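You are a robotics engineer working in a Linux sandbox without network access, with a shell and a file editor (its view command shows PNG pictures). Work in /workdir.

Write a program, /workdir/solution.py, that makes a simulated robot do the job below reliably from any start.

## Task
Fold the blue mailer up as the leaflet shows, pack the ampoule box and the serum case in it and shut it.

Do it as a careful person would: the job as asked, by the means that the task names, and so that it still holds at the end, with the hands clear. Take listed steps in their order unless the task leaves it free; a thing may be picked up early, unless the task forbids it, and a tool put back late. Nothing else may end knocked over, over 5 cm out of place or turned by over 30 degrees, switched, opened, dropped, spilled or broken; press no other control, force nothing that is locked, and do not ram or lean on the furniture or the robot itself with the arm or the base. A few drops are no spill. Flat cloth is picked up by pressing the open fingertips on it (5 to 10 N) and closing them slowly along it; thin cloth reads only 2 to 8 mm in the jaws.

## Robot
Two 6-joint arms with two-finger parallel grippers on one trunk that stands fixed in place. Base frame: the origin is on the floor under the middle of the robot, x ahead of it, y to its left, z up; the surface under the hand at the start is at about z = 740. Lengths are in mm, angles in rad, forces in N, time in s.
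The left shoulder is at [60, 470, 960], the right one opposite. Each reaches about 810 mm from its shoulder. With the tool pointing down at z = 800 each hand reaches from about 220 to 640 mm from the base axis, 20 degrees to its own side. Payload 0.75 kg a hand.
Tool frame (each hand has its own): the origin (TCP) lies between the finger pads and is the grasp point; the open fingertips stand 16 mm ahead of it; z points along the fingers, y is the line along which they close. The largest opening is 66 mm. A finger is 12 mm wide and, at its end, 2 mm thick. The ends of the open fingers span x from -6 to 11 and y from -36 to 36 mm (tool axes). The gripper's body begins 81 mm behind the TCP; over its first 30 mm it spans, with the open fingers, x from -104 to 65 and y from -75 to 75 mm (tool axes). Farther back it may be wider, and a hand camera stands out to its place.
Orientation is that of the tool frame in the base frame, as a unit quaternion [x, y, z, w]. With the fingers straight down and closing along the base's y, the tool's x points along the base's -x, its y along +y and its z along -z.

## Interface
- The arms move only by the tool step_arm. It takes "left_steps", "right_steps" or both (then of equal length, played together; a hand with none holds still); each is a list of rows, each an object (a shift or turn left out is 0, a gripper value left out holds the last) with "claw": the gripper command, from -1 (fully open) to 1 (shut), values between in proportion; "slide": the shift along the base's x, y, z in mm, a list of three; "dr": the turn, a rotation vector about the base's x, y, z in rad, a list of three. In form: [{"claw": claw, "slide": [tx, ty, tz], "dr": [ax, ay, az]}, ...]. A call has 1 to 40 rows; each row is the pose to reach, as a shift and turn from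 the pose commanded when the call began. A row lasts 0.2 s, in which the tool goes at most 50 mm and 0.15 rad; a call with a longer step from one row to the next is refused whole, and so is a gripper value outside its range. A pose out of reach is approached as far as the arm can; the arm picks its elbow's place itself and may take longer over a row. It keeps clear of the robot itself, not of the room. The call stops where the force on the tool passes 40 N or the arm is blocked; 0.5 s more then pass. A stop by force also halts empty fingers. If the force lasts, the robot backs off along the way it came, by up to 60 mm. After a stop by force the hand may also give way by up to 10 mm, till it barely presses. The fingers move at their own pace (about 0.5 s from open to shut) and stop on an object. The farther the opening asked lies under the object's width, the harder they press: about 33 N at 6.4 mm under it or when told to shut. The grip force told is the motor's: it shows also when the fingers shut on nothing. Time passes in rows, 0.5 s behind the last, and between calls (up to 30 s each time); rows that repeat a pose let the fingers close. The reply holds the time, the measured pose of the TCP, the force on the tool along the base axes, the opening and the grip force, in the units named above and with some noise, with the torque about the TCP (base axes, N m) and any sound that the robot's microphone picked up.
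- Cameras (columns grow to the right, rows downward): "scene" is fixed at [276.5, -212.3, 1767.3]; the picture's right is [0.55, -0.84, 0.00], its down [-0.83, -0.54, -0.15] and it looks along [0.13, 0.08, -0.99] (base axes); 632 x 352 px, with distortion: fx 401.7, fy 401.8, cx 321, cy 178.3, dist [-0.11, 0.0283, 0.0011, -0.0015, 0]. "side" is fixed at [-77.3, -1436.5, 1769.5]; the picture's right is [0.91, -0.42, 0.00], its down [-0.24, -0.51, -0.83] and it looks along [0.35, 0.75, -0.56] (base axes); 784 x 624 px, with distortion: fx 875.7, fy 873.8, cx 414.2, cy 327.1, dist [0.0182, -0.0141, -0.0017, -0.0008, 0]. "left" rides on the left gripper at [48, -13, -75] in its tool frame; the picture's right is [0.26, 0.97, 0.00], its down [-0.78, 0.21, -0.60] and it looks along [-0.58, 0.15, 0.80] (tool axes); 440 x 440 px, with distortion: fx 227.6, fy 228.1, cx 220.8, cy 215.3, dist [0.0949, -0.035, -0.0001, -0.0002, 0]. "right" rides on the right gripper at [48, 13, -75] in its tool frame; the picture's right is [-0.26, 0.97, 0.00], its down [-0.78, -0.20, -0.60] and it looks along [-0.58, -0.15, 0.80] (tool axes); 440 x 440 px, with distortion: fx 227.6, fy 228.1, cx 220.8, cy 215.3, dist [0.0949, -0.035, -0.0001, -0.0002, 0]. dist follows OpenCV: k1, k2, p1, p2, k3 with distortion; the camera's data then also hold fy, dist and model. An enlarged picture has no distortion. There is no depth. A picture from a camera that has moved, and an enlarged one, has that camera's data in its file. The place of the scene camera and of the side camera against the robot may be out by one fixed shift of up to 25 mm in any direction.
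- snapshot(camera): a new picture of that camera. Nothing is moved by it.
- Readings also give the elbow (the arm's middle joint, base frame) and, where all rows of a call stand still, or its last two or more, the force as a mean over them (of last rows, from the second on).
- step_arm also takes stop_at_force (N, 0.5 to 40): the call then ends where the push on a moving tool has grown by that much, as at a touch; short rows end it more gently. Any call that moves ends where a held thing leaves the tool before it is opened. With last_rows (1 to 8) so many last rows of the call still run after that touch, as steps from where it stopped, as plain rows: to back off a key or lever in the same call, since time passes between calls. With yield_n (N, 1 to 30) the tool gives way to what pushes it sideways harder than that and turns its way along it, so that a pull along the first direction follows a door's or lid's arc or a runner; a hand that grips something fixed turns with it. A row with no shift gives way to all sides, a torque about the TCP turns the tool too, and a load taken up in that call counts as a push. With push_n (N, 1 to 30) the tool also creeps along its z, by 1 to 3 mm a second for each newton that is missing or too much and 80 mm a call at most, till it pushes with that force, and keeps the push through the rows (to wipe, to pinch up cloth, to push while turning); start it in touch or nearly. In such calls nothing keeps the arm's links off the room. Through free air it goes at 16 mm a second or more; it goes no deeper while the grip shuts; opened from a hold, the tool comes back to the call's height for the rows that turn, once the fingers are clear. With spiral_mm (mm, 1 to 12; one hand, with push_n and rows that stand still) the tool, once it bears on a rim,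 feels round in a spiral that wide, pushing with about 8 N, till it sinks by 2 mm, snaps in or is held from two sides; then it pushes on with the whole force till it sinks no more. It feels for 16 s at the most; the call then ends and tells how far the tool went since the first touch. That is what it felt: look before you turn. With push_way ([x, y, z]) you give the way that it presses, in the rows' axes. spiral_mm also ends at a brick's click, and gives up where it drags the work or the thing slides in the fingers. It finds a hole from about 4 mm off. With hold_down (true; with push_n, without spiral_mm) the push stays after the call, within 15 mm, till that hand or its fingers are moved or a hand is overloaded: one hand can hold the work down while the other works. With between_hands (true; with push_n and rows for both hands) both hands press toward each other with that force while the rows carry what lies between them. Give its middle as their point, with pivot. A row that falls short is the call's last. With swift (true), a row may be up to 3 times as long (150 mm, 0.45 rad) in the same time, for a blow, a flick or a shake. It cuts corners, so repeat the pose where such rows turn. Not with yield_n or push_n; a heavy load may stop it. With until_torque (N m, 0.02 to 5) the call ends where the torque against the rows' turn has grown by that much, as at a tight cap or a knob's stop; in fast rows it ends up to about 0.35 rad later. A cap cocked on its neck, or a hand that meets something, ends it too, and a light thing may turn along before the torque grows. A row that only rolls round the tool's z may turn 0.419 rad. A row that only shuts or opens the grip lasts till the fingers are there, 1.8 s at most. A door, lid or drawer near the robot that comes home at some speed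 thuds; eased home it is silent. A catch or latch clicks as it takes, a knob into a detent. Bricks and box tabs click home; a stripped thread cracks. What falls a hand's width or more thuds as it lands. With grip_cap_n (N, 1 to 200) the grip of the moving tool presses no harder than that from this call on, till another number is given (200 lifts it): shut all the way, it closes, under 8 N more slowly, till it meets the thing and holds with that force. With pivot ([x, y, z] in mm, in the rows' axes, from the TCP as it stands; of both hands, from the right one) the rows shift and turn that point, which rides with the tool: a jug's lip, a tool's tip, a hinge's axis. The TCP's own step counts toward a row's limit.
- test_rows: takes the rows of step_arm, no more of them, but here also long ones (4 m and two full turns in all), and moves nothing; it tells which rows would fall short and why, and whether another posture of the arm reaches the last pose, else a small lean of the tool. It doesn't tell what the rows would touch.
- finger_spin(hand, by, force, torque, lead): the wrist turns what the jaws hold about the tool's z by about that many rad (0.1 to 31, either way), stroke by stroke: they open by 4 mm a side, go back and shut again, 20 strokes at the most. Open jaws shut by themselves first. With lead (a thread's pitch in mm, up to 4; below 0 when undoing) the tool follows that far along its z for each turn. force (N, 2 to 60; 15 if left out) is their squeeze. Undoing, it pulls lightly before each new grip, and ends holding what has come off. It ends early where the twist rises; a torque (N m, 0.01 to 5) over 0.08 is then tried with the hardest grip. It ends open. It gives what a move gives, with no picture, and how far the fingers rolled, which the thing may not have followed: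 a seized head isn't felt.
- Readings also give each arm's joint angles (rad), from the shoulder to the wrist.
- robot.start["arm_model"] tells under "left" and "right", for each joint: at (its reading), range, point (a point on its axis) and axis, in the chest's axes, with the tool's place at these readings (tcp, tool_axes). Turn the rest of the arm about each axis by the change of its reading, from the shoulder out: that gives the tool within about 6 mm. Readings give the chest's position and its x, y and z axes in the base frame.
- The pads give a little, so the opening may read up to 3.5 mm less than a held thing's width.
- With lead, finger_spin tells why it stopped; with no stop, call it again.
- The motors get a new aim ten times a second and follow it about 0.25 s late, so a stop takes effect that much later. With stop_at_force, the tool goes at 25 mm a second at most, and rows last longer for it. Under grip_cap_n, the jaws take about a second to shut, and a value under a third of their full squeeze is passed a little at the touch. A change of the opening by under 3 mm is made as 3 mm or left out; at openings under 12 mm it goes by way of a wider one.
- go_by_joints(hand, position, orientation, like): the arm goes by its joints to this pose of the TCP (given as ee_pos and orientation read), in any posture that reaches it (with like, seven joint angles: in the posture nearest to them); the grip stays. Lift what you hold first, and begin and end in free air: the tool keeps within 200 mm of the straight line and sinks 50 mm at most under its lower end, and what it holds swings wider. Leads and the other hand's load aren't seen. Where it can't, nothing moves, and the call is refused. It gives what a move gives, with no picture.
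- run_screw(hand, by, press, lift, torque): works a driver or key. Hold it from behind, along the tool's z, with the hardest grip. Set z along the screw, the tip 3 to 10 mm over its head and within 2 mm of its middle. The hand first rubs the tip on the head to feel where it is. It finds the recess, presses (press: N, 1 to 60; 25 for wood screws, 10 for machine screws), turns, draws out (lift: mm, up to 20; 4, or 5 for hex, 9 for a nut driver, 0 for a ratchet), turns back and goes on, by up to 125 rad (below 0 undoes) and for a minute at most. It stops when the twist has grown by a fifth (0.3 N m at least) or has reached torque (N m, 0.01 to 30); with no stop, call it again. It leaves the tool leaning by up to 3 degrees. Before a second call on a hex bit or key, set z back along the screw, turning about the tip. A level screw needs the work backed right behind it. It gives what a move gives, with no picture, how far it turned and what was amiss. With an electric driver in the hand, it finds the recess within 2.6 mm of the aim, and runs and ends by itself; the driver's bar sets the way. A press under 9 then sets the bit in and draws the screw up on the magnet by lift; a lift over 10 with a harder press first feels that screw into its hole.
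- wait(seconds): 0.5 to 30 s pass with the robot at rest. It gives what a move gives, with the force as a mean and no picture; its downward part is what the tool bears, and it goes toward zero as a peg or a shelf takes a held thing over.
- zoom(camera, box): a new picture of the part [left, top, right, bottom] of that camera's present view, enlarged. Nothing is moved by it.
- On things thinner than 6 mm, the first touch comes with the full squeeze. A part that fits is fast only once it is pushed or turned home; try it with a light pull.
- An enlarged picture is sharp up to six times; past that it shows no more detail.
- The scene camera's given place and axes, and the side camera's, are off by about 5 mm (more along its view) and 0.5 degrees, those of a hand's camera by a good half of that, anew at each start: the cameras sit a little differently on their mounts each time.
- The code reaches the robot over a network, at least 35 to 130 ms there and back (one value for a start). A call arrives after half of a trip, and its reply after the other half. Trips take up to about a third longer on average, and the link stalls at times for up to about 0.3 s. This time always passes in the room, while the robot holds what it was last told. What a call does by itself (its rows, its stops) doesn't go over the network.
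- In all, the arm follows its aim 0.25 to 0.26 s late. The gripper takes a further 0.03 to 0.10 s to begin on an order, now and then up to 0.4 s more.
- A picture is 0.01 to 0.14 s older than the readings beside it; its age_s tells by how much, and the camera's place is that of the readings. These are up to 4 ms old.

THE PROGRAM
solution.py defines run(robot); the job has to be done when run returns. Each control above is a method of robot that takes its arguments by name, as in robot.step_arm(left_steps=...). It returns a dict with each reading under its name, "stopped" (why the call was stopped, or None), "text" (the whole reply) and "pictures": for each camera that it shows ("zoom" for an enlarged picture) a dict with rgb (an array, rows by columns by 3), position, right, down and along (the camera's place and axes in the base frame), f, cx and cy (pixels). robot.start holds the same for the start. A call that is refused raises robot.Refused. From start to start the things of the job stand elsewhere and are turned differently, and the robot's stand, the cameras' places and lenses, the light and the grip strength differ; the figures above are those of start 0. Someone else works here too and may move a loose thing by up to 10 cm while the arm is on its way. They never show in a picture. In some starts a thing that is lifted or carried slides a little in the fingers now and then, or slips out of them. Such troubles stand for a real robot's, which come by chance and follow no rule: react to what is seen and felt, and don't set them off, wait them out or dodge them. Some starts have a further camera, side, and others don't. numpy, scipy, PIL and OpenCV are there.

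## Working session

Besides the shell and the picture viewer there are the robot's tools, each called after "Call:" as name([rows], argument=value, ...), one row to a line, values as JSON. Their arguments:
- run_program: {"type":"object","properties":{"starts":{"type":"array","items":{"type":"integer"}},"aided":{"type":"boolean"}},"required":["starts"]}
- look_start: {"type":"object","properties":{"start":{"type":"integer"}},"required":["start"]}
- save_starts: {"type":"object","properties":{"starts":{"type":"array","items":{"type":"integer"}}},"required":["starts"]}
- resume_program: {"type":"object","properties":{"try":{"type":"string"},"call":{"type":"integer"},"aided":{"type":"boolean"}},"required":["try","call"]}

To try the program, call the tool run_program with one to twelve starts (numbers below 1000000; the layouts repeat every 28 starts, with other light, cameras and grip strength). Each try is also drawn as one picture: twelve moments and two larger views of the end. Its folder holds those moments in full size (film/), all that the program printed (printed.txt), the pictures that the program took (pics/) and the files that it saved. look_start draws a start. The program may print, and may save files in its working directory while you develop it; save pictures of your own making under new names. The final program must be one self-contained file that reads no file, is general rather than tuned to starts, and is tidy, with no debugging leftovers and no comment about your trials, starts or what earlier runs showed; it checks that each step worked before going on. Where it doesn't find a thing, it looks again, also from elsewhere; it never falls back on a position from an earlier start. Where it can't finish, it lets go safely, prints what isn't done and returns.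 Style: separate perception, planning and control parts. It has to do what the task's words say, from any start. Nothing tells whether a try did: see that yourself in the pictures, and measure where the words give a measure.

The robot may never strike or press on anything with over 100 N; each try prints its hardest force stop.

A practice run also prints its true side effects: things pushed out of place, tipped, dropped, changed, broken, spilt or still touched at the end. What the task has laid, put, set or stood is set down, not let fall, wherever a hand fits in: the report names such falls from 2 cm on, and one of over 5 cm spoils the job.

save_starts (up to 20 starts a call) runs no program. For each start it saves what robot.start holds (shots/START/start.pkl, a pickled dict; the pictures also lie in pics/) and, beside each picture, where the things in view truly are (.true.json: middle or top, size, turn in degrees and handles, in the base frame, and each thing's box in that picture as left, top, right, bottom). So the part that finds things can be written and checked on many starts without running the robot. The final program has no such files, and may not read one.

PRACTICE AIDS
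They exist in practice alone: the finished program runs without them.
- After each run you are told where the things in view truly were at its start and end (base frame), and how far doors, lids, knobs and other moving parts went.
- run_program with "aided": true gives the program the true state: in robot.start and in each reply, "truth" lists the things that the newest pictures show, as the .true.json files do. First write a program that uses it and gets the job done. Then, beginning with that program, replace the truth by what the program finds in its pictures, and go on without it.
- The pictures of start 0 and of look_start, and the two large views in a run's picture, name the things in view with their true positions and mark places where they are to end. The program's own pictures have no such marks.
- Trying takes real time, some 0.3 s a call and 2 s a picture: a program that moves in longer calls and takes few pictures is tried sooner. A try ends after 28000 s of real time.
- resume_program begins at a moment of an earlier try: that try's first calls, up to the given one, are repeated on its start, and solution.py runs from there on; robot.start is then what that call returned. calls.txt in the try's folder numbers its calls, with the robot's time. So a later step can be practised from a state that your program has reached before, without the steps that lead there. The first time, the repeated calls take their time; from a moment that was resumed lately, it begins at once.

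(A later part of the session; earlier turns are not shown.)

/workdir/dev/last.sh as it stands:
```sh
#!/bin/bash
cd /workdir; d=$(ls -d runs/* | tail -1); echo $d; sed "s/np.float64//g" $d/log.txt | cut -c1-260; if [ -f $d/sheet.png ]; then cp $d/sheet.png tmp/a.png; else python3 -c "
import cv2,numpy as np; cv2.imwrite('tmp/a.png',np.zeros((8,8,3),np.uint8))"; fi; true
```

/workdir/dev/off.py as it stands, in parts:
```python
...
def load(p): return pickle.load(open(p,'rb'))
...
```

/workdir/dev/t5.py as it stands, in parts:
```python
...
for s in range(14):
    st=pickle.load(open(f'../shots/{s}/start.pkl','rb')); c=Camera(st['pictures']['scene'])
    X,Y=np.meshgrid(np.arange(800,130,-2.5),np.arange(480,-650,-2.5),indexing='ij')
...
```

Call:
resume_program(try="053_start1", call=752, aided=true)

```text
start 1: the program ran to its end; ended at 1020 s after 130 calls; force stops 0; side effects: none; picture: runs/056_start1/film.png
truly, at the start (base frame, mm): blue mailer middle [380.0, -159.0, 741.0], turned -94.0 degrees; ampoule box middle [359.0, 198.0, 749.0], turned 43.0 degrees; blue mailer inside top [384.0, -160.0, 743.0], turned -94.0 degrees; serum case middle [412.0, -496.0, 749.0], turned 93.0 degrees; blue mailer left inner wall middle [392.0, 31.0, 741.0], turned to 0.0 degrees (shut 90.0, open 0.0); blue mailer left wall top middle [390.0, -2.0, 741.0], turned to 0.0 degrees (shut 90.0, open 0.0); blue mailer left outer wall middle [388.0, -36.0, 741.0], turned to -0.0 degrees (shut 90.0, open 0.0); blue mailer left front ear middle [299.0, -38.0, 741.0], turned to -0.0 degrees (shut 90.0, open 0.0); blue mailer right inner wall middle [367.0, -350.0, 741.0], turned to 0.0 degrees (shut 90.0, open 0.0); blue mailer right wall top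 middle [369.0, -317.0, 741.0], turned to 0.0 degrees (shut 90.0, open 0.0); blue mailer left back ear middle [475.0, -49.0, 741.0], turned to 0.0 degrees (shut 90.0, open 0.0); blue mailer right outer wall middle [372.0, -283.0, 741.0], turned to -0.0 degrees (shut 90.0, open 0.0); blue mailer right back ear middle [460.0, -281.0, 741.0], turned to 0.0 degrees (shut 90.0, open 0.0); blue mailer right front ear middle [284.0, -269.0, 741.0], turned to -0.0 degrees (shut 90.0, open 0.0); blue mailer front wall middle [291.0, -154.0, 741.0], turned to 0.0 degrees (shut 90.0, open 0.0); blue mailer back wall middle [469.0, -165.0, 741.0], turned to -0.0 degrees (shut 90.0, open 0.0)
truly, at the end (base frame, mm): blue mailer middle [368.0, -44.0, 741.0], turned -92.0 degrees; ampoule box middle [374.0, -7.0, 752.0], turned 176.0 degrees; blue mailer lid middle [368.0, -44.0, 800.0], turned to 91.2 degrees (shut 90.0, open 0.0); blue mailer front wall middle [308.0, -43.0, 772.0], turned to 89.3 degrees (shut 90.0, open 0.0); blue mailer tuck flap middle [311.0, -43.0, 771.0], turned to 88.4 degrees (shut 90.0, open 0.0); blue mailer left wall top middle [370.0, 46.0, 802.0], turned to 94.7 degrees (shut 90.0, open 0.0); blue mailer right wall top middle [365.0, -134.0, 803.0], turned to 87.8 degrees (shut 90.0, open 0.0); blue mailer left lid wing middle [370.0, 36.0, 778.0], turned to 94.9 degrees (shut 90.0, open 0.0); blue mailer right lid wing middle [366.0, -125.0, 778.0], turned to 93.8 degrees (shut 90.0, open 0.0); blue mailer left front ear middle [337.0, 47.0, 771.0], turned to 89.5 degrees (shut 90.0, open 0.0); blue mailer right front ear middle [332.0, -133.0, 771.0], turned to 89.5 degrees (shut 90.0, open 0.0); blue mailer left inner wall middle [370.0,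 42.0, 772.0], turned to 84.6 degrees (shut 90.0, open 0.0); blue mailer right inner wall middle [365.0, -131.0, 773.0], turned to 91.5 degrees (shut 90.0, open 0.0); blue mailer left outer wall middle [370.0, 49.0, 772.0], turned to 89.6 degrees (shut 90.0, open 0.0); blue mailer right outer wall middle [365.0, -138.0, 772.0], turned to 89.5 degrees (shut 90.0, open 0.0); blue mailer back wall middle [426.0, -46.0, 772.0], turned to 91.1 degrees (shut 90.0, open 0.0)
truly, parts that move: blue mailer left inner wall turns from 90 (shut) to 0 (open) degrees: 0 at the start, 0 to 84.8 on the way, 84.6 at the end; blue mailer left wall top turns from 90 (shut) to 0 (open) degrees: 0 at the start, 0 to 94.9 on the way, 94.7 at the end; blue mailer left outer wall turns from 90 (shut) to 0 (open) degrees: -0 at the start, -0 to 89.6 on the way, 89.6 at the end; blue mailer left front ear turns from 90 (shut) to 0 (open) degrees: -0 at the start, -0 to 89.5 on the way, 89.5 at the end; blue mailer right inner wall turns from 90 (shut) to 0 (open) degrees: 0 at the start, 0 to 91.5 on the way, 91.5 at the end; blue mailer right wall top turns from 90 (shut) to 0 (open) degrees: 0 at the start, 0 to 88 on the way, 87.8 at the end; blue mailer left back ear turns from 90 (shut) to 0 (open) degrees: 0 at the start, 0 to 89.5 on the way, 89.5 at the end; blue mailer right outer wall turns from 90 (shut) to 0 (open) degrees: -0 at the start, -0 to 89.6 on the way, 89.5 at the end
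```

```bash
cd /workdir; dev/last.sh | sed -E 's/ (LBE|RBE|LFE|RFE|LOW|ROW|LIW|RIW|LWT|RWT|FW)=[0-9]+//g'
```

```text
runs/056_start1
[] t=876 ([370.0, -43.0, 742.0], -90.0, 0) LLW=95 RLW=94 TF=55
   press left 91 -18 az -4 tilt 48 
[] t=882 ([370.0, -43.0, 744.0], -90.0, 1) BW=90 LLW=95 RLW=94 TF=55
   l tip [-86.5 -18.9  67.3] aim [-99.  -24.9  43.8] F [ 4.4  3.2 16.7] q 1.57 0.51 -2.15 op 55.8  
[lid 35 op 36 38] t=897 ([369.0, -42.0, 741.0], -91.0, 0) BW=91 LLW=95 L=37 RLW=94 TF=99
   r tip [ 18.5 -11.9 140.8] aim [ 20.  -10.6 135.6] F [-7.2  4.3  3.5] q -0.08 0.82 2.55 op 38.0  
[lid 53 op 38 38] t=900 ([369.0, -42.0, 741.0], -91.0, 0) LLW=96 L=53 RLW=94 TF=113
   r tip [ 16.6 -23.9 108.4] aim [ 20.  -20.7 105.4] F [-2.  -1.7  6.4] q -0.24 0.65 2.72 op 38.5  
[lid 63 op 45 45] t=903 ([369.0, -42.0, 741.0], -91.0, 0) BW=91 LLW=98 L=60 RLW=94 TF=113
   r tip [ 16.2 -25.1  94. ] aim [ 20.  -22.7  88.8] F [-0.2 -2.6  8.1] q -0.26 0.61 2.75 op 45.0  
[lid 68 op 52 51] t=906 ([369.0, -42.0, 741.0], -91.0, 0) BW=91 LLW=102 L=66 RLW=94 TF=107
   r tip [ 16.5 -26.1  84. ] aim [ 20.  -25.   80.8] F [-1.5 -1.7  6.9] q -0.27 0.59 2.76 op 51.8  
d 64.2565998858341
[down] t=912 ([370.0, -43.0, 741.0], -91.0, 0) BW=91 LLW=95 L=85 RLW=94 TF=94
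[pressed] t=914 ([368.0, -44.0, 741.0], -92.0, 0) BW=91 LLW=95 L=91 RLW=94 TF=88
[free] t=917 ([368.0, -44.0, 741.0], -92.0, 0) BW=91 LLW=95 L=91 RLW=94 TF=88
[clear] t=919 ([368.0, -44.0, 741.0], -92.0, 0) BW=91 LLW=95 L=91 RLW=94 TF=88
[] t=919 ([368.0, -44.0, 741.0], -92.0, 0) BW=91 LLW=95 L=91 RLW=94 TF=88
MARK shut 824
   r tip [  1.8 -43.3  61.7] aim [  5.9 -46.   51.3] F [-0.1  1.  14.8] q -0.18 0.98 -1.92 op 49.2  
[pressed 10] t=933 ([368.0, -44.0, 741.0], -92.0, 0) BW=91 LLW=95 L=91 RLW=94 TF=88
[free] t=936 ([368.0, -44.0, 741.0], -92.0, 0) BW=91 LLW=95 L=91 RLW=94 TF=88
[later] t=936 ([368.0, -44.0, 741.0], -92.0, 0) BW=91 LLW=95 L=91 RLW=94 TF=88
   r tip [  1.2 -42.   62.2] aim [ 13.5 -50.9  36.5] F [-5.5  2.5 32. ] q -0.18 0.98 -1.92 op 49.2  
[pressed 22] t=953 ([368.0, -44.0, 741.0], -92.0, 0) BW=91 LLW=95 L=91 RLW=94 TF=88
[free] t=957 ([368.0, -44.0, 741.0], -92.0, 0) BW=91 LLW=95 L=91 RLW=94 TF=88
[later] t=957 ([368.0, -44.0, 741.0], -92.0, 0) BW=91 LLW=95 L=91 RLW=94 TF=88
   r tip [  1.5 -42.   62.6] aim [ 13.5 -50.9  36.5] F [-4.7  2.4 27.3] q -0.18 0.98 -1.92 op 49.2  
[pressed 22] t=974 ([368.0, -44.0, 741.0], -92.0, 0) BW=91 LLW=95 L=91 RLW=94 TF=88
[free] t=1008 ([368.0, -44.0, 741.0], -92.0, 0) BW=91 LLW=95 L=91 RLW=94 TF=88
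[later] t=1008 ([368.0, -44.0, 741.0], -92.0, 0) BW=91 LLW=95 L=91 RLW=94 TF=88
```

View /workdir/tmp/a.png

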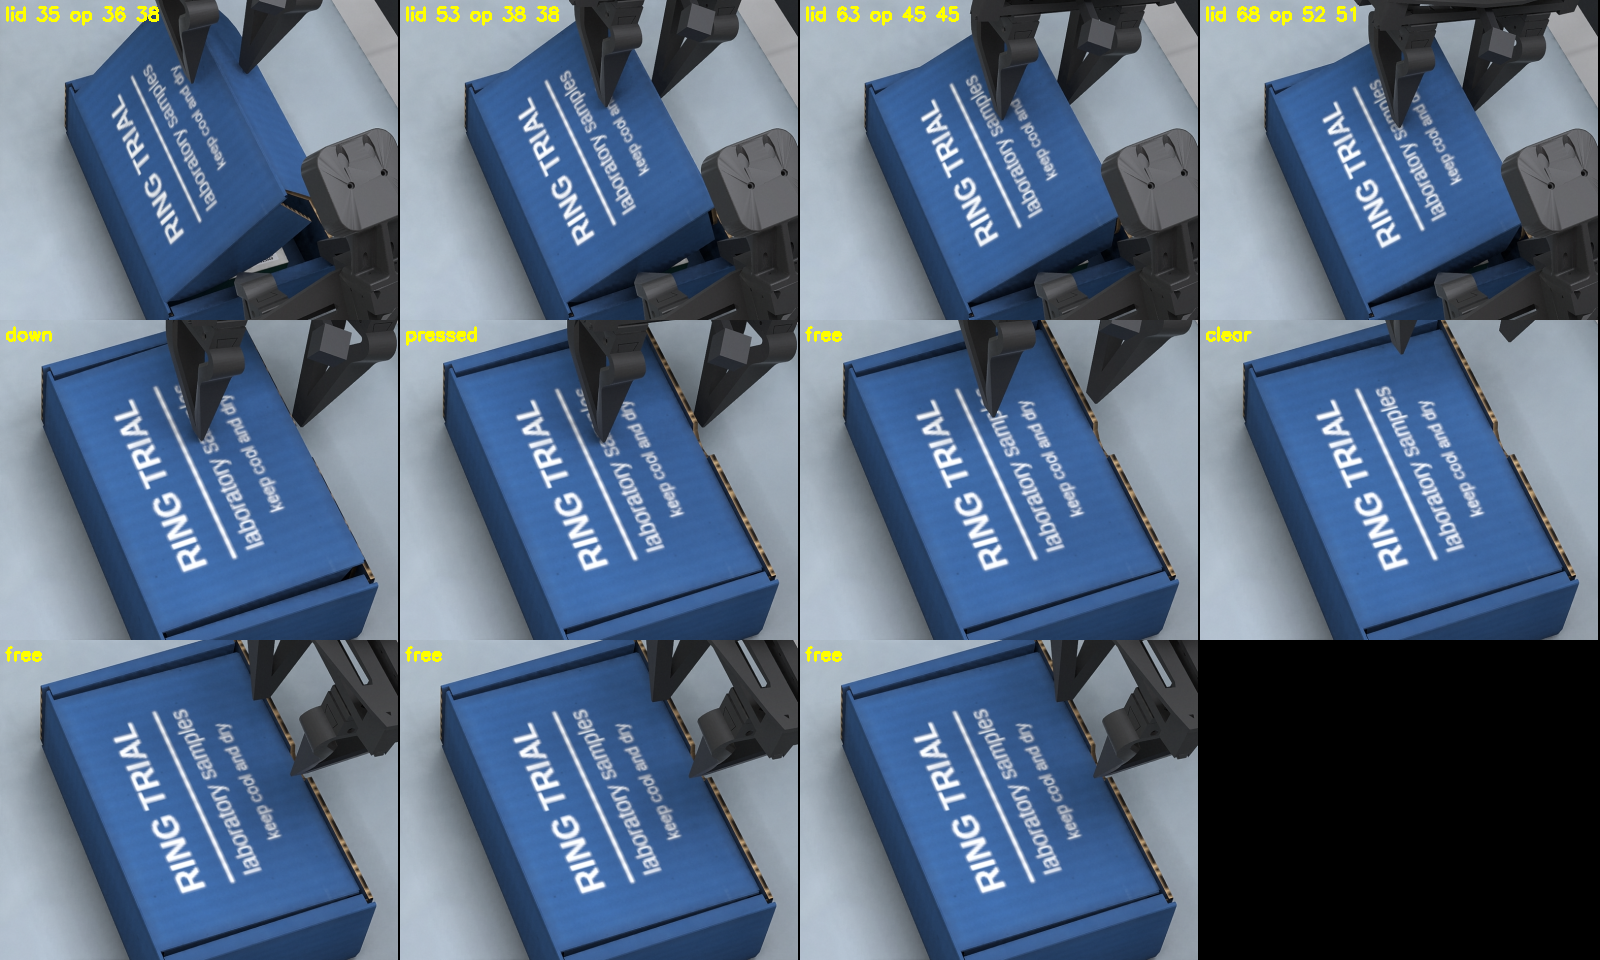

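```bash
cd /workdir/dev
cat base.py model.py
```

```text
import itertools
import math
import numpy as np
import cv2
from scipy.spatial.transform import Rotation as Rot
from scipy.optimize import least_squares

HANDS = ('left', 'right')
SIDE = {'left': 1.0, 'right': -1.0}
UP = np.array([0.0, 0.0, 1.0])
DOWN_R = np.diag([-1.0, 1.0, -1.0])
rad, deg = math.radians, math.degrees


def unit(v):
    v = np.asarray(v, float)
    return v / np.linalg.norm(v)


def spin(vector):
    return cv2.Rodrigues(np.array(vector, float))[0]


def rot(axis, angle):
    return spin(unit(axis) * angle)


def rotvec(R):
    return Rot.from_matrix(R).as_rotvec()


def frame(R=None, p=None):
    T = np.eye(4)
    if R is not None:
        T[:3, :3] = R
    if p is not None:
        T[:3, 3] = p
    return T


def inv(T):
    return frame(T[:3, :3].T, -T[:3, :3].T @ T[:3, 3])


def apply(T, pts):
    return np.asarray(pts, float) @ T[:3, :3].T + T[:3, 3]


def shifted(T, d):
    return frame(T[:3, :3], T[:3, 3] + np.asarray(d, float))


def turn_about(point, axis, angle):
    R = rot(axis, angle)
    point = np.asarray(point, float)
    return frame(R, point - R @ point)


def nudge(x):
    return frame(spin(x[3:6]), x[:3])


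def blend(A, B, t):
    R = spin(rotvec(B[:3, :3] @ A[:3, :3].T) * t) @ A[:3, :3]
    return frame(R, A[:3, 3] + t * (B[:3, 3] - A[:3, 3]))


def gap(A, B):
    return np.linalg.norm(A[:3, 3] - B[:3, 3]), np.linalg.norm(rotvec(A[:3, :3] @ B[:3, :3].T))


def axes(z, y):
    """Tool rotation with the fingers along z, closing as nearly as possible along y."""
    z = unit(z)
    x = unit(np.cross(y, z))
    return np.column_stack([x, np.cross(z, x), z])


def wrap(a):
    return (a + math.pi) % (2 * math.pi) - math.pi


class Kinematics:
    """Closed-form model of one arm: yaw, two pitches and a spherical wrist."""
    LOW = np.array([-3.054, -1.815, 0.035, -3.054, -1.832, -3.054])
    HIGH = np.array([3.054, 1.221, 3.106, 3.054, 2.199, 3.054])
    TO_TOOL = np.array([[0.0, 0, 1], [0, 1, 0], [-1, 0, 0]])

    def __init__(self, hand, shoulder=None):
        self.sign = np.array([-SIDE[hand], 1, 1, -SIDE[hand], 1, -SIDE[hand]])
        self.shoulder = np.array([60.0, 470.0 * SIDE[hand], 960.0]) if shoulder is None else np.array(shoulder)
        self.upper, self.bend, self.fore, self.tool = math.hypot(60, 300), math.atan2(60, 300), 300.0, 199.7

    def links(self, q):
        a = q * self.sign
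        R1 = rot(UP, a[0])
        elbow = self.shoulder + R1 @ rot([0, 1, 0], a[1] + self.bend) @ [0, 0, self.upper]
        R3 = R1 @ rot([0, 1, 0], a[1] + a[2] - math.pi / 2)
        wrist = elbow + R3[:, 0] * self.fore
        R = R3 @ rot([1, 0, 0], a[3]) @ rot([0, 1, 0], a[4]) @ rot([1, 0, 0], a[5]) @ self.TO_TOOL
        return elbow, wrist, frame(R, wrist + R[:, 2] * self.tool)

    def forward(self, q):
        return self.links(q)[2]

    def solutions(self, T):
        w = T[:3, 3] - T[:3, 2] * self.tool - self.shoulder
        r, d = math.hypot(w[0], w[1]), np.linalg.norm(w)
        if d >= self.upper + self.fore - 0.5 or d < 60:
            return []
        lift = math.acos((self.upper ** 2 + d * d - self.fore ** 2) / (2 * self.upper * d))
        knee = math.acos((self.upper ** 2 + self.fore ** 2 - d * d) / (2 * self.upper * self.fore))
        a0 = math.atan2(w[1], w[0])
        a1 = math.atan2(r, w[2]) - lift - self.bend
        a2 = math.pi - knee + self.bend
        M = (rot(UP, a0) @ rot([0, 1, 0], a1 + a2 - math.pi / 2)).T @ T[:3, :3] @ self.TO_TOOL.T
        out = []
        for s in (1, -1):
            a4 = s * math.acos(np.clip(M[0, 0], -1, 1))
            a3 = math.atan2(s * M[1, 0], -s * M[2, 0])
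            a5 = math.atan2(s * M[0, 1], s * M[0, 2])
            out.append(np.array([a0, a1, a2, a3, a4, a5]) * self.sign)
        return out

    def torques(self, q, force):
        """Joint torques (N m) that make the fingertips exert the force."""
        tips = np.array([apply(self.forward(q + d), [0, 0, 16]) for d in np.vstack([np.zeros(6), np.eye(6) * 1e-4])])
        return (tips[1:] - tips[0]) @ force * 10

    def margin(self, q):
        return float(np.min(np.minimum(q - self.LOW, self.HIGH - q)))

    def follow(self, q, poses):
        """Joint path along the poses from q; None where it leaves the reach or jumps."""
        out = []
        for T in poses:
            found = [q + wrap(s - q) for s in self.solutions(T)]
            if not found:
                return None
            q = min(found, key=lambda s: np.abs(s - q).sum())
            out.append(q)
        return np.array(out)


ARMS = {h: Kinematics(h) for h in HANDS}


TABLE_Z = 740.0
BOARD = 3.0
BLUE, CUT, CLEAR = 0, 1, 2


class Panel:
    """One stiff panel of the blank, in the flat blank's frame: X to the right, Y towards the lid, Z up."""

    def __init__(self, parent, hinge, outward, outline, holes=()):
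        self.parent, self.outward = parent, np.array([*outward, 0.0])
        self.hinge = np.array([*hinge, BOARD / 2])
        self.axis = np.cross(self.outward, UP)
        self.rings = [np.array(r, float) for r in (outline, *holes)]
        self.corner = self.rings[0].min(0) - 2
        self.mask = np.zeros((np.ptp(self.rings[0], axis=0)[::-1] * 4 + 16).astype(int), np.uint8)
        for k, ring in enumerate(self.rings):
            cv2.fillPoly(self.mask, [np.round(((ring - self.corner) * 4 - 0.5) * 16).astype(np.int32)], int(k == 0), shift=4)
        self.away = cv2.distanceTransform(1 - self.mask, cv2.DIST_L2, 5) / 4
        points, tangents = [], []
        for ring in self.rings:
            for a, b in zip(ring, np.roll(ring, -1, 0)):
                n = int(np.linalg.norm(b - a) / 4)
                for t in (np.arange(n) + 0.5) / max(n, 1):
                    for z in (0.0, BOARD):
                        points.append([*(a + t * (b - a)), z])
                        tangents.append([*unit(b - a), 0.0])
        self.points, self.tangents = np.array(points), np.array(tangents)

    def covers(self, xy):
        i = np.clip(((xy - self.corner) * 4), 0, np.array(self.mask.shape[::-1]) - 1).astype(int)
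        return self.mask[i[:, 1], i[:, 0]] > 0

    def distance(self, pts):
        at = (pts[:, :2] - self.corner) * 4
        i = np.clip(at, 0, np.array(self.mask.shape[::-1]) - 1).astype(int)
        aside = self.away[i[:, 1], i[:, 0]] + np.maximum(np.linalg.norm(at - i, axis=1) - 1.5, 0) / 4
        return np.hypot(aside, np.maximum(np.abs(pts[:, 2] - BOARD / 2) - BOARD / 2, 0))


def build_blank():
    def both(half):
        return half + [(-x, y) for x, y in half[::-1]]

    def flip(points, sx, sy=1):
        return [(sx * x, sy * y) for x, y in points]

    slot = [(85.1, 18.7), (89.6, 18.7), (89.6, 43.6), (85.1, 43.6)]
    ear = [(90, 62.6), (143, 62.9), (145.9, 65.9), (145.9, 102.6), (121.5, 116.6), (90, 118.7)]
    wing = [(82, 123.6), (90.2, 124.7), (101.1, 131.2), (112, 141.6), (123.5, 156), (134.8, 172.7), (134.8, 211), (82, 229.9)]
    tab = [(221.6, 18.9), (224.8, 21.5), (224.8, 40.7), (221.6, 43.3)]
    panels = {
        'base': Panel(None, (0, 0), (1, 0), both([(93.2, -59.0), (93.2, 59.0)]), [flip(slot, a, b) for a in (1, -1) for b in (1, -1)]),
        'front': Panel('base', (0, -59.0), (0, -1), both([(91.3, -59.0), (91.3, -120.9), (11, -120.9), (9.5, -115.4), (5.5, -111.4), (0.1, -110)])),
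        'back': Panel('base', (0, 59.0), (0, 1), both([(91.3, 59.0), (91.3, 121.1)])),
        'lid': Panel('back', (0, 120.0), (0, 1), both([(83.3, 120.0), (83.3, 236.2)])),
        'tuck': Panel('lid', (0, 234.9), (0, 1), both([(78, 234.9), (77.9, 267.2), (76.5, 276.1), (71.6, 284.1), (63.8, 289.3), (55, 291)]))}
    for hand in HANDS:
        s = -SIDE[hand]
        panels[hand + ' front ear'] = Panel('front', (s * 89.8, 0), (s, 0), flip(ear, s, -1))
        panels[hand + ' back ear'] = Panel('back', (s * 89.8, 0), (s, 0), flip(ear, s))
        panels[hand + ' wing'] = Panel('lid', (s * 81.6, 0), (s, 0), flip(wing, s))
        panels[hand + ' outer'] = Panel('base', (s * 93.2, 0), (s, 0), flip([(93.2, -60.7), (156.1, -60.7), (156.1, 60.7), (93.2, 60.7)], s))
        panels[hand + ' top'] = Panel(hand + ' outer', (s * 154.4, 0), (s, 0), flip([(154.4, -56.6), (161.1, -56.6), (161.1, 56.6), (154.4, 56.6)], s))
        panels[hand + ' inner'] = Panel(hand + ' top', (s * 161.1, 0), (s, 0),
                                        flip([(161.1, -56.5), (221.6, -53.5)] + flip(tab, 1, -1)[::-1] + tab + [(221.6, 53.5), (161.1, 56.5)], s))
    return panels


PANELS = build_blank()
NAMES = list(PANELS)
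EDGE_PANEL = np.concatenate([[i] * len(p.points) for i, p in enumerate(PANELS.values())])
EDGE_POINT = np.vstack([p.points for p in PANELS.values()])
EDGE_TANGENT = np.vstack([p.tangents for p in PANELS.values()])


class Mailer:
    """Where the mailer lies (T) and how far each crease is folded (degrees, 0 is flat)."""

    def __init__(self, T, angles=None):
        self.T = T
        self.angles = dict(angles or {n: 0.0 for n in PANELS})

    def folded(self, changes):
        return Mailer(self.T, {**self.angles, **changes})

    def moved(self, x):
        return Mailer(self.T @ nudge([x[0], x[1], 0, 0, 0, x[2]]), self.angles)

    def frames(self):
        out = {}
        for name, p in PANELS.items():
            out[name] = self.T if p.parent is None else out[p.parent] @ turn_about(p.hinge, p.axis, rad(self.angles[name]))
        return out

    def cast(self, eye, rays):
        """What each ray from the eye meets first (BLUE, CUT or CLEAR), and at what multiple of its length."""
        kind, depth = np.full(len(rays), CLEAR), np.full(len(rays), np.inf)
        for name, T in self.frames().items():
            o, d = apply(inv(T), eye), rays @ T[:3, :3]
            dz = np.where(np.abs(d[:, 2]) < 1e-6, 1e-6, d[:, 2])
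            for k, z in enumerate(np.linspace(BOARD, 0, 4)[::1 if o[2] > BOARD / 2 else -1]):
                t = (z - o[2]) / dz
                hit = (t > 0) & (t < depth) & PANELS[name].covers(o[:2] + d[:, :2] * t[:, None])
                kind[hit], depth[hit] = (CUT if k else BLUE), t[hit]
        return kind, depth
```

```bash
cd /workdir/dev; cat see.py plan.py; cat dry.py mk.py; cat e30.py e33.py
```

```text
class Camera:
    def __init__(self, pic):
        self.rgb = pic['rgb']
        self.T = frame(Rot.from_matrix(np.column_stack([pic['right'], pic['down'], pic['along']])).as_matrix(), pic['position'])
        self.K = np.array([[pic['f'], 0, pic['cx']], [0, pic.get('fy', pic['f']), pic['cy']], [0, 0, 1.0]])
        self.dist = np.array(pic.get('dist', np.zeros(5)), float)

    def project(self, pts, T=None):
        return self.pixels(apply(inv(self.T if T is None else T), np.atleast_2d(pts)))

    def pixels(self, c):
        z = np.maximum(c[:, 2], 1e-3)
        x, y = c[:, 0] / z, c[:, 1] / z
        k1, k2, p1, p2, k3 = self.dist
        r2 = np.minimum(x * x + y * y, 2.2)
        g = 1 + r2 * (k1 + r2 * (k2 + r2 * k3))
        u = x * g + 2 * p1 * x * y + p2 * (r2 + 2 * x * x)
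        v = y * g + p1 * (r2 + 2 * y * y) + 2 * p2 * x * y
        return np.column_stack([self.K[0, 0] * u + self.K[0, 2], self.K[1, 1] * v + self.K[1, 2]])

    def on_plane(self, px, z, T=None):
        T = self.T if T is None else T
        n = cv2.undistortPoints(np.asarray(px, float).reshape(-1, 1, 2), self.K, self.dist).reshape(-1, 2)
        d = np.column_stack([n, np.ones(len(n))]) @ T[:3, :3].T
        return T[:3, 3] + d * ((z - T[2, 3]) / np.minimum(d[:, 2], -1e-3))[:, None]


def sample(image, px):
    px = np.asarray(px, np.float32)
    return cv2.remap(image, px[..., 0], px[..., 1], cv2.INTER_LINEAR, borderMode=cv2.BORDER_CONSTANT, borderValue=np.nan)


def blueness(rgb):
    return np.log((rgb[..., 2] + 8) / (rgb[..., 0] + 8))


def table_colour(cam):
    """The bare table's colour in a picture that shows the flat blank on it."""
    px = np.mgrid[2:cam.rgb.shape[1]:3, 2:cam.rgb.shape[0]:3].reshape(2, -1).T
    at, rgb = cam.on_plane(px, TABLE_Z), cam.rgb[px[:, 1], px[:, 0]].astype(float)
    rgb = rgb[(np.abs(at[:, 0] - 420) < 200) & (np.abs(at[:, 1] + 100) < 420)]
    rgb = rgb[rgb.max(1) > 0.5 * np.percentile(rgb.max(1), 90)]
    return np.median(rgb[blueness(rgb) < np.percentile(blueness(rgb), 97) - 0.3], axis=0)


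class View:
    """A picture, balanced so that the table is grey, and prepared for finding the borders of blue faces."""

    def __init__(self, name, cam, grey, joints=None):
        self.name, self.cam, self.joints = name, cam, joints
        self.rgb = cv2.GaussianBlur(cam.rgb.astype(np.float32), (0, 0), 0.7) * (160 / grey).astype(np.float32)
        self.blue = blueness(self.rgb)
        dark = ((self.rgb.max(2) < 85) & (self.blue < 0.27)).astype(np.uint8)
        self.robot = cv2.dilate(cv2.morphologyEx(dark, cv2.MORPH_OPEN, np.ones((7, 7))), np.ones((5, 5))).astype(np.float32)

    def borders(self, mailer, T, only=None):
        """Visible border points of the model seen from T: panel numbers, flat points, pixels, normals out of the blue."""
        cam, pick = self.cam, slice(None) if only is None else np.isin(EDGE_PANEL, [NAMES.index(n) for n in only])
        frames = inv(T) @ np.array(list(mailer.frames().values()))
        panel, flat = EDGE_PANEL[pick], EDGE_POINT[pick]
        at = np.einsum('nij,nj->ni', frames[panel, :3, :3], flat) + frames[panel, :3, 3]
        along = np.einsum('nij,nj->ni', frames[panel, :3, :3], EDGE_TANGENT[pick])
        px = cam.pixels(at)
        size = np.array(cam.rgb.shape[1::-1])
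        keep = (at[:, 2] > 20) & (np.hypot(at[:, 0], at[:, 1]) < 1.4 * at[:, 2]) & (px > 3).all(1) & (px < size - 4).all(1)
        panel, flat, at, along, px = panel[keep], flat[keep], at[keep], along[keep], px[keep]
        across = np.cross(at, along)
        across /= np.linalg.norm(across, axis=1, keepdims=True)
        normal = cam.pixels(at + along * 0.2) - px
        normal = normal[:, ::-1] * [1, -1] / (np.linalg.norm(normal, axis=1, keepdims=True) + 1e-9)
        normal *= np.sign(((cam.pixels(at + across * 0.2) - px) * normal).sum(1))[:, None]
        pixel = np.maximum(at[:, 2] / cam.K[0, 0], 0.3)[:, None]
        kind, depth = mailer.cast(T[:3, 3], np.vstack([at + across * pixel * k for k in (-2.0, -0.7, 0.7, 2.0)]) @ T[:3, :3].T)
        blue, depth = kind.reshape(4, -1) == BLUE, depth.reshape(4, -1)
        near = np.minimum(depth[1], depth[2]) > 1 - 6 / np.linalg.norm(at, axis=1)
        keep = (blue[0] == blue[1]) & (blue[2] == blue[3]) & (blue[1] != blue[2]) & near
        normal *= np.where(blue[1], 1, -1)[:, None]
        return panel[keep], flat[keep], px[keep], normal[keep]

    def match(self, px, normal, reach):
        """How far along each normal the blue ends, whether such an end is seen, and whether the point is in plain view."""
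        if not len(px):
            return np.zeros(0), np.zeros(0, bool), np.zeros(0, bool)
        s = np.arange(-reach - 3, reach + 3.1, 0.5)
        at = px[:, None] + normal[:, None] * s[None, :, None]
        blue, robot = sample(self.blue, at), sample(self.robot, at)
        fall = np.nan_to_num(blue[:, :-6] - blue[:, 6:])
        fall[(blue[:, :-6] < 0.3) | (blue[:, 6:] > 0.38) | ~(robot[:, 6:] < 0.5)] = 0
        i = np.clip(np.argmax(fall * (1 - 0.4 * (s[3:-3] / (reach + 1)) ** 2), axis=1), 3, fall.shape[1] - 4)
        rows = np.arange(len(px))[:, None]
        window = i[:, None] + 3 + np.arange(-5, 6)
        step = np.maximum(np.nan_to_num(blue[rows, window[:, :-1]] - blue[rows, window[:, 1:]]), 0) ** 2
        where = (step * (s[window[:, :-1]] + 0.25)).sum(1) / (step.sum(1) + 1e-9)
        return where, fall[rows[:, 0], i] > 0.18, robot[:, len(s) // 2] < 0.5


def fit_borders(views, state, spread, reaches):
    """Parameters x with state(x) = (mailer, camera poses) that lay the model's borders on the pictures' borders.

    Returns x, its covariance, and for each view and panel the counts of border points in plain view and of those that fit."""
    def relative(x):
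        mailer, poses = state(x)
        return np.array([inv(T) for T in poses])[:, None] @ np.array(list(mailer.frames().values()))

    x, spread = np.zeros(len(spread)), np.asarray(spread, float)
    for reach in reaches:
        (mailer, poses), frames = state(x), relative(x)
        slopes = np.array([(relative(x + d * 1e-3) - frames) / 1e-3 for d in np.diag(spread)])
        counts, r, J = np.zeros((len(views), len(NAMES), 2)), [], []
        for k, (view, T) in enumerate(zip(views, poses)):
            panel, flat, px, normal = view.borders(mailer, T)
            where, seen, plain = view.match(px, normal, reach)
            np.add.at(counts[k], panel, np.column_stack([plain, seen & (np.abs(where) < 1.8)]))
            panel, flat = panel[seen], np.column_stack([flat[seen], np.ones(seen.sum())])
            at = np.einsum('nij,nj->ni', frames[k, panel, :3], flat)
            lever = np.column_stack([((view.cam.pixels(at + d * 0.01) - px[seen]) * normal[seen]).sum(1) / 0.01 for d in np.eye(3)])
            r.append(-where[seen])
            J.append(np.einsum('ni,pnij,nj->np', lever, slopes[:, k, panel, :3], flat))
        r, J, z, dz = np.concatenate(r), np.vstack(J), x / spread, np.zeros(len(x))
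        for soft in np.geomspace(reach / 2, max(0.7, reach / 8), 5):
            w = 0.5 / (1 + ((r + J @ dz) / soft) ** 2) ** 2 / max(1.0, soft) ** 2
            H = J.T @ (J * w[:, None]) + np.eye(len(x))
            dz = -np.linalg.solve(H, J.T @ (w * r) + z)
        x = (z + dz) * spread
    return x, np.linalg.inv(H) * np.outer(spread, spread), counts


class Sight:
    """What is known from the pictures: the mailer, and the errors of the arms' joints and of the cameras' mounts."""
    OFFSET = [0.02, 0.01, 0.01, 0.05, 0.05, 0.05]
    MOUNT = {'left': [2, 2, 4, 0.005, 0.005, 0.005], 'right': [2, 2, 4, 0.005, 0.005, 0.005], 'scene': [15, 15, 18, 0.01, 0.01, 0.01]}
    JITTER = np.array([0.5, 0.5, 0.5, 0.002, 0.002, 0.002])

    def __init__(self):
        self.mailer = None
        self.offset = {h: np.zeros(6) for h in HANDS}
        self.mount = {name: np.zeros(6) for name in self.MOUNT}

    def eye(self, view, offset=None, mount=None):
        """Where the camera truly stood."""
        T = view.cam.T @ nudge((mount or self.mount)[view.name])
        if view.name not in HANDS:
            return T
        arm = ARMS[view.name]
        return arm.forward(view.joints + (offset or self.offset)[view.name]) @ inv(arm.forward(view.joints)) @ T

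    def calibrate(self, views, reaches):
        def split(x):
            offset = {h: self.offset[h] + x[3 + 6 * i:9 + 6 * i] for i, h in enumerate(HANDS)}
            mount = {n: self.mount[n] + x[15 + 6 * i:21 + 6 * i] for i, n in enumerate(self.MOUNT)}
            return self.mailer.moved(x), offset, mount

        def state(x):
            mailer, offset, mount = split(x)
            return mailer, [self.eye(v, offset, mount) for v in views]

        spread = np.concatenate([[15, 15, 0.03], self.OFFSET, self.OFFSET, *self.MOUNT.values()])
        x, _, counts = fit_borders(views, state, spread, reaches)
        self.mailer, self.offset, self.mount = split(x)
        return counts.sum(1)

    def refine(self, views, mailer, slack, loose, reaches):
        """Fits the mailer's place (slack in mm) and its creases (loose: how many degrees each may be off)."""
        eyes, n = [self.eye(v) for v in views], 3 + len(loose)

        def state(x):
            folded = mailer.moved(x).folded({name: mailer.angles[name] + d for name, d in zip(loose, x[3:])})
            return folded, [T @ nudge(x[n + 6 * k:]) for k, T in enumerate(eyes)]

        spread = np.concatenate([[slack, slack, slack / 120], list(loose.values()), np.tile(self.JITTER, len(views))])
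        x, cov, counts = fit_borders(views, state, spread, reaches)
        return state(x)[0], dict(zip(['x', 'y', 'yaw', *loose], np.sqrt(np.diag(cov)))), dict(zip(NAMES, counts.sum(0)))

    def score(self, views, mailer, only=None, reach=3):
        """Border points that are seen where the model has them, less those that are missed."""
        total = 0.0
        for view in views:
            _, _, px, normal = view.borders(mailer, self.eye(view), only)
            where, seen, plain = view.match(px, normal, reach)
            total += (seen * (1.6 - (where / (reach + 1)) ** 2) - 0.6 * (plain | seen)).sum()
        return total


def shell(near, far, pitch=11.0):
    """Points on the sides and ends of a tapered block between two rectangles (x0, x1, y0, y1, z)."""
    near, far, out = np.array(near, float), np.array(far, float), []
    layers = math.ceil(abs(near[4] - far[4]) / pitch) + 1
    for k, t in enumerate(np.linspace(0, 1, layers)):
        x0, x1, y0, y1, z = near + t * (far - near)
        xs, ys = (np.linspace(a, b, math.ceil(abs(b - a) / pitch) + 1) for a, b in ((x0, x1), (y0, y1)))
        out += [(x, y, z) for x in xs for y in ys if k in (0, layers - 1) or x in (x0, x1) or y in (y0, y1)]
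    return np.array(out)


FINGER = np.vstack([shell((-3, 8, 0, 2, 16), (-23, 25, 5, 26, -32), 7.0), shell((-26, 27, 6, 26, -39), (-31, 31, 7, 26, -52)), shell((-31, 31, 7, 26, -62), (-25, 25, 7, 26, -80))])
BODY = np.vstack([shell((-25, 25, -75, 75, -81), (-25, 25, -75, 75, -111)), shell((-104, -25, -25, 25, -81), (-104, -25, -25, 25, -135)),
                  shell((25, 65, -25, 25, -72), (25, 65, -25, 25, -100)), shell((-35, 35, -35, 35, -111), (-35, 35, -35, 35, -220), 16.0)])


def hull(opening):
    finger = FINGER + [0, opening / 2, 0]
    return np.vstack([finger, finger * [1, -1, 1], BODY])


def posture(h, T, near):
    """The joint angles for a pose that lie nearest to the given ones, or None."""
    found = [q for q in ARMS[h].solutions(T) if ARMS[h].margin(q) > 0.08]
    return min(found, key=lambda q: np.abs(q - near).sum() + 4 * (q[4] < 0)) if found else None


def ease(h, poses, near):
    """How freely the arm follows the poses: 1 or more where it stays clear of its full stretch, joint limits and straight wrist."""
    arm, first = ARMS[h], posture(h, poses[0], near)
    path = None if first is None else arm.follow(first, poses)
    if path is None:
        return -1.0
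    return min(min((arm.upper + arm.fore - np.linalg.norm(arm.links(q)[1] - arm.shoulder)) / 20, arm.margin(q) / 0.15, abs(q[4]) / 0.4) for q in path)


def joint_line(a, b, step=0.07):
    n = max(1, math.ceil(np.max(np.abs(b - a) * [1, 1, 1, 0.6, 0.6, 0.55]) / step))
    return a + (b - a) * (np.arange(1, n + 1) / n)[:, None]


def survey_postures(h, mailer, start, count=8):
    """Postures, as unlike each other as may be, in which the hand's camera looks at the flat blank."""
    arm, found = ARMS[h], []
    for X, Y, heading, tilt, roll in itertools.product((20, 130), (-20, 70), range(0, 360, 60), (10, 40), range(0, 360, 45)):
        R = rot(UP, rad(heading)) @ rot([0, 1, 0], rad(tilt)) @ DOWN_R @ rot(UP, rad(roll))
        along = R @ [-0.58, 0.15 * SIDE[h], 0.8]
        T = frame(R, apply(mailer.T, [-SIDE[h] * X, Y, 0]) + along / along[2] * 190 - R @ [48, -13 * SIDE[h], -75])
        if along[2] < -0.78 and T[2, 3] > TABLE_Z + 90 and 290 < T[0, 3] < 500:
            found += [q for q in arm.solutions(T) if arm.margin(q) > 0.2 and q[4] > 0.45 and abs(q[3]) < 1.3 and abs(q[5]) < 2.4]
    found, chosen = np.array(found), [start]
    for _ in range(count):
        chosen.append(found[np.argmax(np.min([np.linalg.norm((found - q) * [2, 1, 1, 1.5, 1.5, 0.6], axis=1) for q in chosen], axis=0))])
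    return sorted(chosen[1:], key=lambda q: q[5] * np.sign(chosen[1][5] - start[5]))
"""kinematic dry run of solution.py (needs a RESUME blob): reach, singularities, clearances"""
from scipy.spatial import cKDTree
exec(open('/workdir/solution.py').read())
class Fake:
    start = pickle.load(open('/workdir/shots/0/start.pkl', 'rb')); Refused = KeyError
    def wait(self, **k): return RIG.now
OPEN = {h: 66 for h in HANDS}; LOG = []
def sync(self):
    self.now = dict(self.now, stopped=None, text='')
    for h in HANDS: self.now[h + '_joint angles'] = np.insert(self.aim[h], 2, 0); self.now[h + '_opening'] = OPEN[h]
def play(self, plans, **opts):
    n = max(len(p) for p in plans.values()); box = low = near = sing = marg = reach = stand = 999; step = 0
    for i in range(n):
        for h, p in plans.items():
            r = p[min(i, len(p) - 1)]; step = max(step, np.abs(r[0] - self.aim[h]).max()); self.aim[h], self.way[h], self.cmd[h] = r[:3]
            if r[3] is not None: OPEN[h] = 33 * (1 - r[3])
            sing = min(sing, abs(self.joints(h)[4])); marg = min(marg, ARMS[h].margin(self.joints(h))); reach = min(reach, 606 - np.linalg.norm(ARMS[h].links(self.joints(h))[1] - ARMS[h].shoulder))
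        H = {h: apply(self.target(h), hull(OPEN[h])) for h in HANDS}
        for h in plans:
            low = min(low, apply(self.target(h), BODY)[:, 2].min() - 740); stand = min(stand, np.maximum(H[h][:, 0] - 185, H[h][:, 2] - 835).min())
        if any(f.name == 'goto' for f in traceback.extract_stack()):
            F = self.sight.mailer.frames()
            for h in plans: box = min(box, min(PANELS[k].distance(apply(inv(F[k]), H[h])).min() for k in F))
        near = min(near, cKDTree(H['left']).query(H['right'])[0].min())
    sync(self)
    bad = ['%s %.2f' % (k, v) for k, v, lim in (('body z', low, 15), ('hands', near, 35), ('box', box, 12), ('q4', sing, 0.25), ('limit', marg, 0.1), ('reach', reach, 12), ('stand', stand, 15), ('-step', -step, -0.2)) if v < lim]
    if bad: print('   !!', list(plans), 'line', [f.lineno for f in traceback.extract_stack()[-4:-1] if f.filename == '<string>'], bad)
def jump(self, h, q): self.aim[h] = q - self.sight.offset[h]; sync(self)
Rig.play, Rig.jump = play, jump; Rig.STIFFNESS = Rig.STIFFNESS * 1e3
_make = make_rig
def make_rig(robot):
    global RIG
    RIG = _make(robot); RIG.th = Th(RIG.th); sync(RIG); return RIG
def nop(*a, **k): pass
class Th(dict):
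    def __missing__(self, k): return 5.0
Rig.th = Th()
tipshot = see = state = look = dump = mark = track = nop
TRUTH['ampoule box'] = dict(centre=[359, 198], yaw=43); TRUTH['serum case'] = dict(centre=[412, -496], yaw=93)
def angles(rig): return Th(rig.sight.mailer.angles)
def rep(rig, h, tag='', y=0): print('  ', tag, h[0], 'q', np.round(rig.joints(h), 2).tolist())
main(Fake())
#!/usr/bin/env python3
"""mk.py exp.py [run mark] : assemble solution.py for development"""
import sys,pickle,glob,py_compile
files=open('/workdir/dev/parts.txt').read().split()
src=''.join(open('/workdir/dev/'+f).read() for f in files)
res=None
if len(sys.argv)>2:
    d=glob.glob('/workdir/runs/%03d_*'%int(sys.argv[2]))[0]
    res=pickle.load(open(d+'/marks.pkl','rb'))[sys.argv[3]]
    print('try',d.split('/')[-1],'call',res['n'])
src+='\nimport pickle\nRESUME = pickle.loads(%r)\n'%pickle.dumps(res)
src+=open('/workdir/dev/dbg.py').read()+open('/workdir/dev/lib1.py').read()+open('/workdir/dev/job.py').read()+open('/workdir/dev/'+sys.argv[1]).read()
open('/workdir/solution.py','w').write(src); py_compile.compile('/workdir/solution.py',doraise=True); print('ok')
def main(robot):
    rig = make_rig(robot); fake = 'Fake' in globals()
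    release(rig, 'left'); park(rig, 'left'); park(rig, 'right'); pin_base(rig, 'right'); fit(rig, {'back': 8, 'front': 8})
    fold_ears(rig, 'left'); fit(rig, {'back': 8, 'front': 8}); mark(rig, 'ears')
    if fake: rig.sight.mailer = rig.sight.mailer.folded({'left back ear': 75, 'left front ear': 75})
    for tag in cinch(rig, 'left'):
        rep(rig, 'left', tag); state(rig, tag)
    release(rig, 'right', 120); park(rig, 'right'); fit(rig, {'back': 8, 'front': 8}); mark(rig, 'g')
    if fake: rig.sight.mailer = rig.sight.mailer.folded({'back': 90, 'front': 90})
    prefold(rig, 'right'); mark(rig, 'prefold')
def main(robot):
    rig = make_rig(robot); fake = 'Fake' in globals()
    if fake: rig.sight.mailer = rig.sight.mailer.folded({'back': 86, 'front': 90, 'right outer': 90, 'right top': 90, 'right inner': 90})
    rig.move('right', shifted(rig.target('right'), Bench(rig, 'right').vec([150, -20, 30])))
    h = 'left'; T = rig.pose(h); rig.move(h, shifted(T, UP * 2), claw=claw(50), hold=2); release(rig, h, 100); fit(rig, {'back': 8, 'front': 8}, 'uncinched')
    wall_top(rig, 'right'); fit(rig, {'back': 8, 'front': 8}, 'held')
    roll_a(rig, h); roll_b(rig, h)
    if fake: rig.sight.mailer = rig.sight.mailer.folded({'left outer': 90, 'left top': 90, 'left inner': 90})
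    rig.move(h, shifted(rig.target(h), Bench(rig, h).vec([150, -20, 30]))); wall_top(rig, h); state(rig, 'top')
    for h in HANDS: release(rig, h); park(rig, h)
    fit(rig, {'back': 8, 'front': 8, 'lid': 8}, 'box'); mark(rig, 'box')
    if not fake: TRUTH['ampoule box'] = dict(centre=[555, 246], yaw=45); TRUTH['serum case'] = dict(centre=[412, -496], yaw=93)
    else: TRUTH['ampoule box'] = dict(centre=[555, 246], yaw=45)
    pack(rig, 'left', TRUTH['ampoule box'], -27); park(rig, 'left'); shove(rig, -1, -18); see(rig, 'ampoule', (0, 0, 30), 120, 'scene'); print(TRUTH['ampoule box']['centre'], TRUTH['ampoule box']['yaw'])
    pack(rig, 'right', TRUTH['serum case'], 24); see(rig, 'serum', (0, 0, 30), 120, 'scene'); print(TRUTH['serum case']['centre'], TRUTH['serum case']['yaw'])
    fit(rig, {'back': 8, 'front': 8, 'lid': 8}, 'packed'); mark(rig, 'packed')
```

```bash
cd /workdir; cat > dev/t9.py <<'E'
import pickle, json, glob, numpy as np, cv2
ims=[]
for s in range(14):
    st=pickle.load(open(f'shots/{s}/start.pkl','rb'))
    T={}
    for f in glob.glob(f'shots/{s}/pics/*.true.json'):
        d=json.load(open(f)); 
        for t in (d if isinstance(d,list) else d.get('things',d)): T[t['name']]=t
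    p=st['pictures']['scene']
    print(s, [(k[:7], np.round(T[k]['centre'][:2]).astype(int).tolist(), int(T[k]['yaw'])) for k in T if not k.startswith('blue mailer ')], np.round(p['position']).astype(int), p['rgb'].shape[:2], int(p['f']), 'side' in st['pictures'])
    im=p['rgb'][:,:,::-1]; im=cv2.resize(im,(500,int(500*im.shape[0]/im.shape[1]))); im=np.pad(im,((0,max(0,330-im.shape[0])),(0,0),(0,0)))[:330].copy(); cv2.putText(im,str(s),(5,20),0,.7,(0,255,255),2); ims.append(im)
ims+=[0*ims[0]]*2
cv2.imwrite('tmp/a.png',np.vstack([np.hstack(ims[i:i+4]) for i in range(0,16,4)]))
E
python3 dev/t9.py
```

```text
0 [('blue ma', [371, -151], -114), ('ampoule', [436, 139], 101), ('serum c', [310, -441], 141)] [ 276 -212 1767] (352, 632) 401 True
1 [('blue ma', [380, -159], -94), ('ampoule', [359, 198], 43), ('serum c', [412, -496], 93)] [  18 -438 2079] (352, 632) 437 True
2 [('blue ma', [336, -222], -57), ('ampoule', [390, 78], -21), ('serum c', [243, -462], 47)] [ 223 -215 1764] (352, 632) 268 True
3 [('blue ma', [347, -172], -93), ('ampoule', [290, 148], -17), ('serum c', [419, -503], -91)] [ 272 -298 1770] (352, 632) 364 True
4 [('blue ma', [302, -129], -106), ('ampoule', [429, 147], -157), ('serum c', [283, -424], 45)] [ 242 -218 1759] (352, 632) 254 True
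5 [('blue ma', [320, -214], -108), ('ampoule', [419, 75], -22), ('serum c', [373, -468], 77), ('clogged', [410, 510], -90), ('element', [260, 505], -90), ('demiste', [659, 580], -90), ('filter ', [450, 800], -90), ('scrap t', [310, 360], -90), ('clamp p', [340, 820], -90)] [ 123   -5 1893] (352, 632) 409 True
6 [('blue ma', [376, -97], -110), ('ampoule', [589, 214], 48), ('serum c', [449, -469], -168)] [ 258 -254 1765] (352, 632) 361 True
7 [('blue ma', [385, -115], -121), ('ampoule', [299, 147], 164), ('serum c', [404, -445], -10)] [  86 -246 1715] (352, 632) 437 True
8 [('blue ma', [329, -122], -62), ('ampoule', [495, 206], 63), ('serum c', [298, -428], -44)] [ 111   91 1728] (352, 632) 334 True
9 [('blue ma', [317, -41], -78), ('ampoule', [319, 277], 74), ('serum c', [299, -442], -84)] [  49 -299 1757] (352, 632) 298 True
10 [('blue ma', [352, -152], -123), ('ampoule', [391, 184], -124), ('serum c', [310, -488], -152)] [ 340 -271 1772] (352, 632) 299 True
11 [('blue ma', [295, -108], -109), ('ampoule', [254, 234], 105), ('serum c', [324, -427], 139)] [ 175 -210 1792] (352, 632) 221 True
12 [('blue ma', [369, -140], -109), ('ampoule', [396, 194], -37), ('serum c', [448, -485], 6)] [ 195 -249 1762] (352, 632) 437 True
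13 [('blue ma', [320, -132], -72), ('ampoule', [444, 123], 30), ('serum c', [308, -434], 149)] [ 224 -354 1736] (352, 632) 292 True
```

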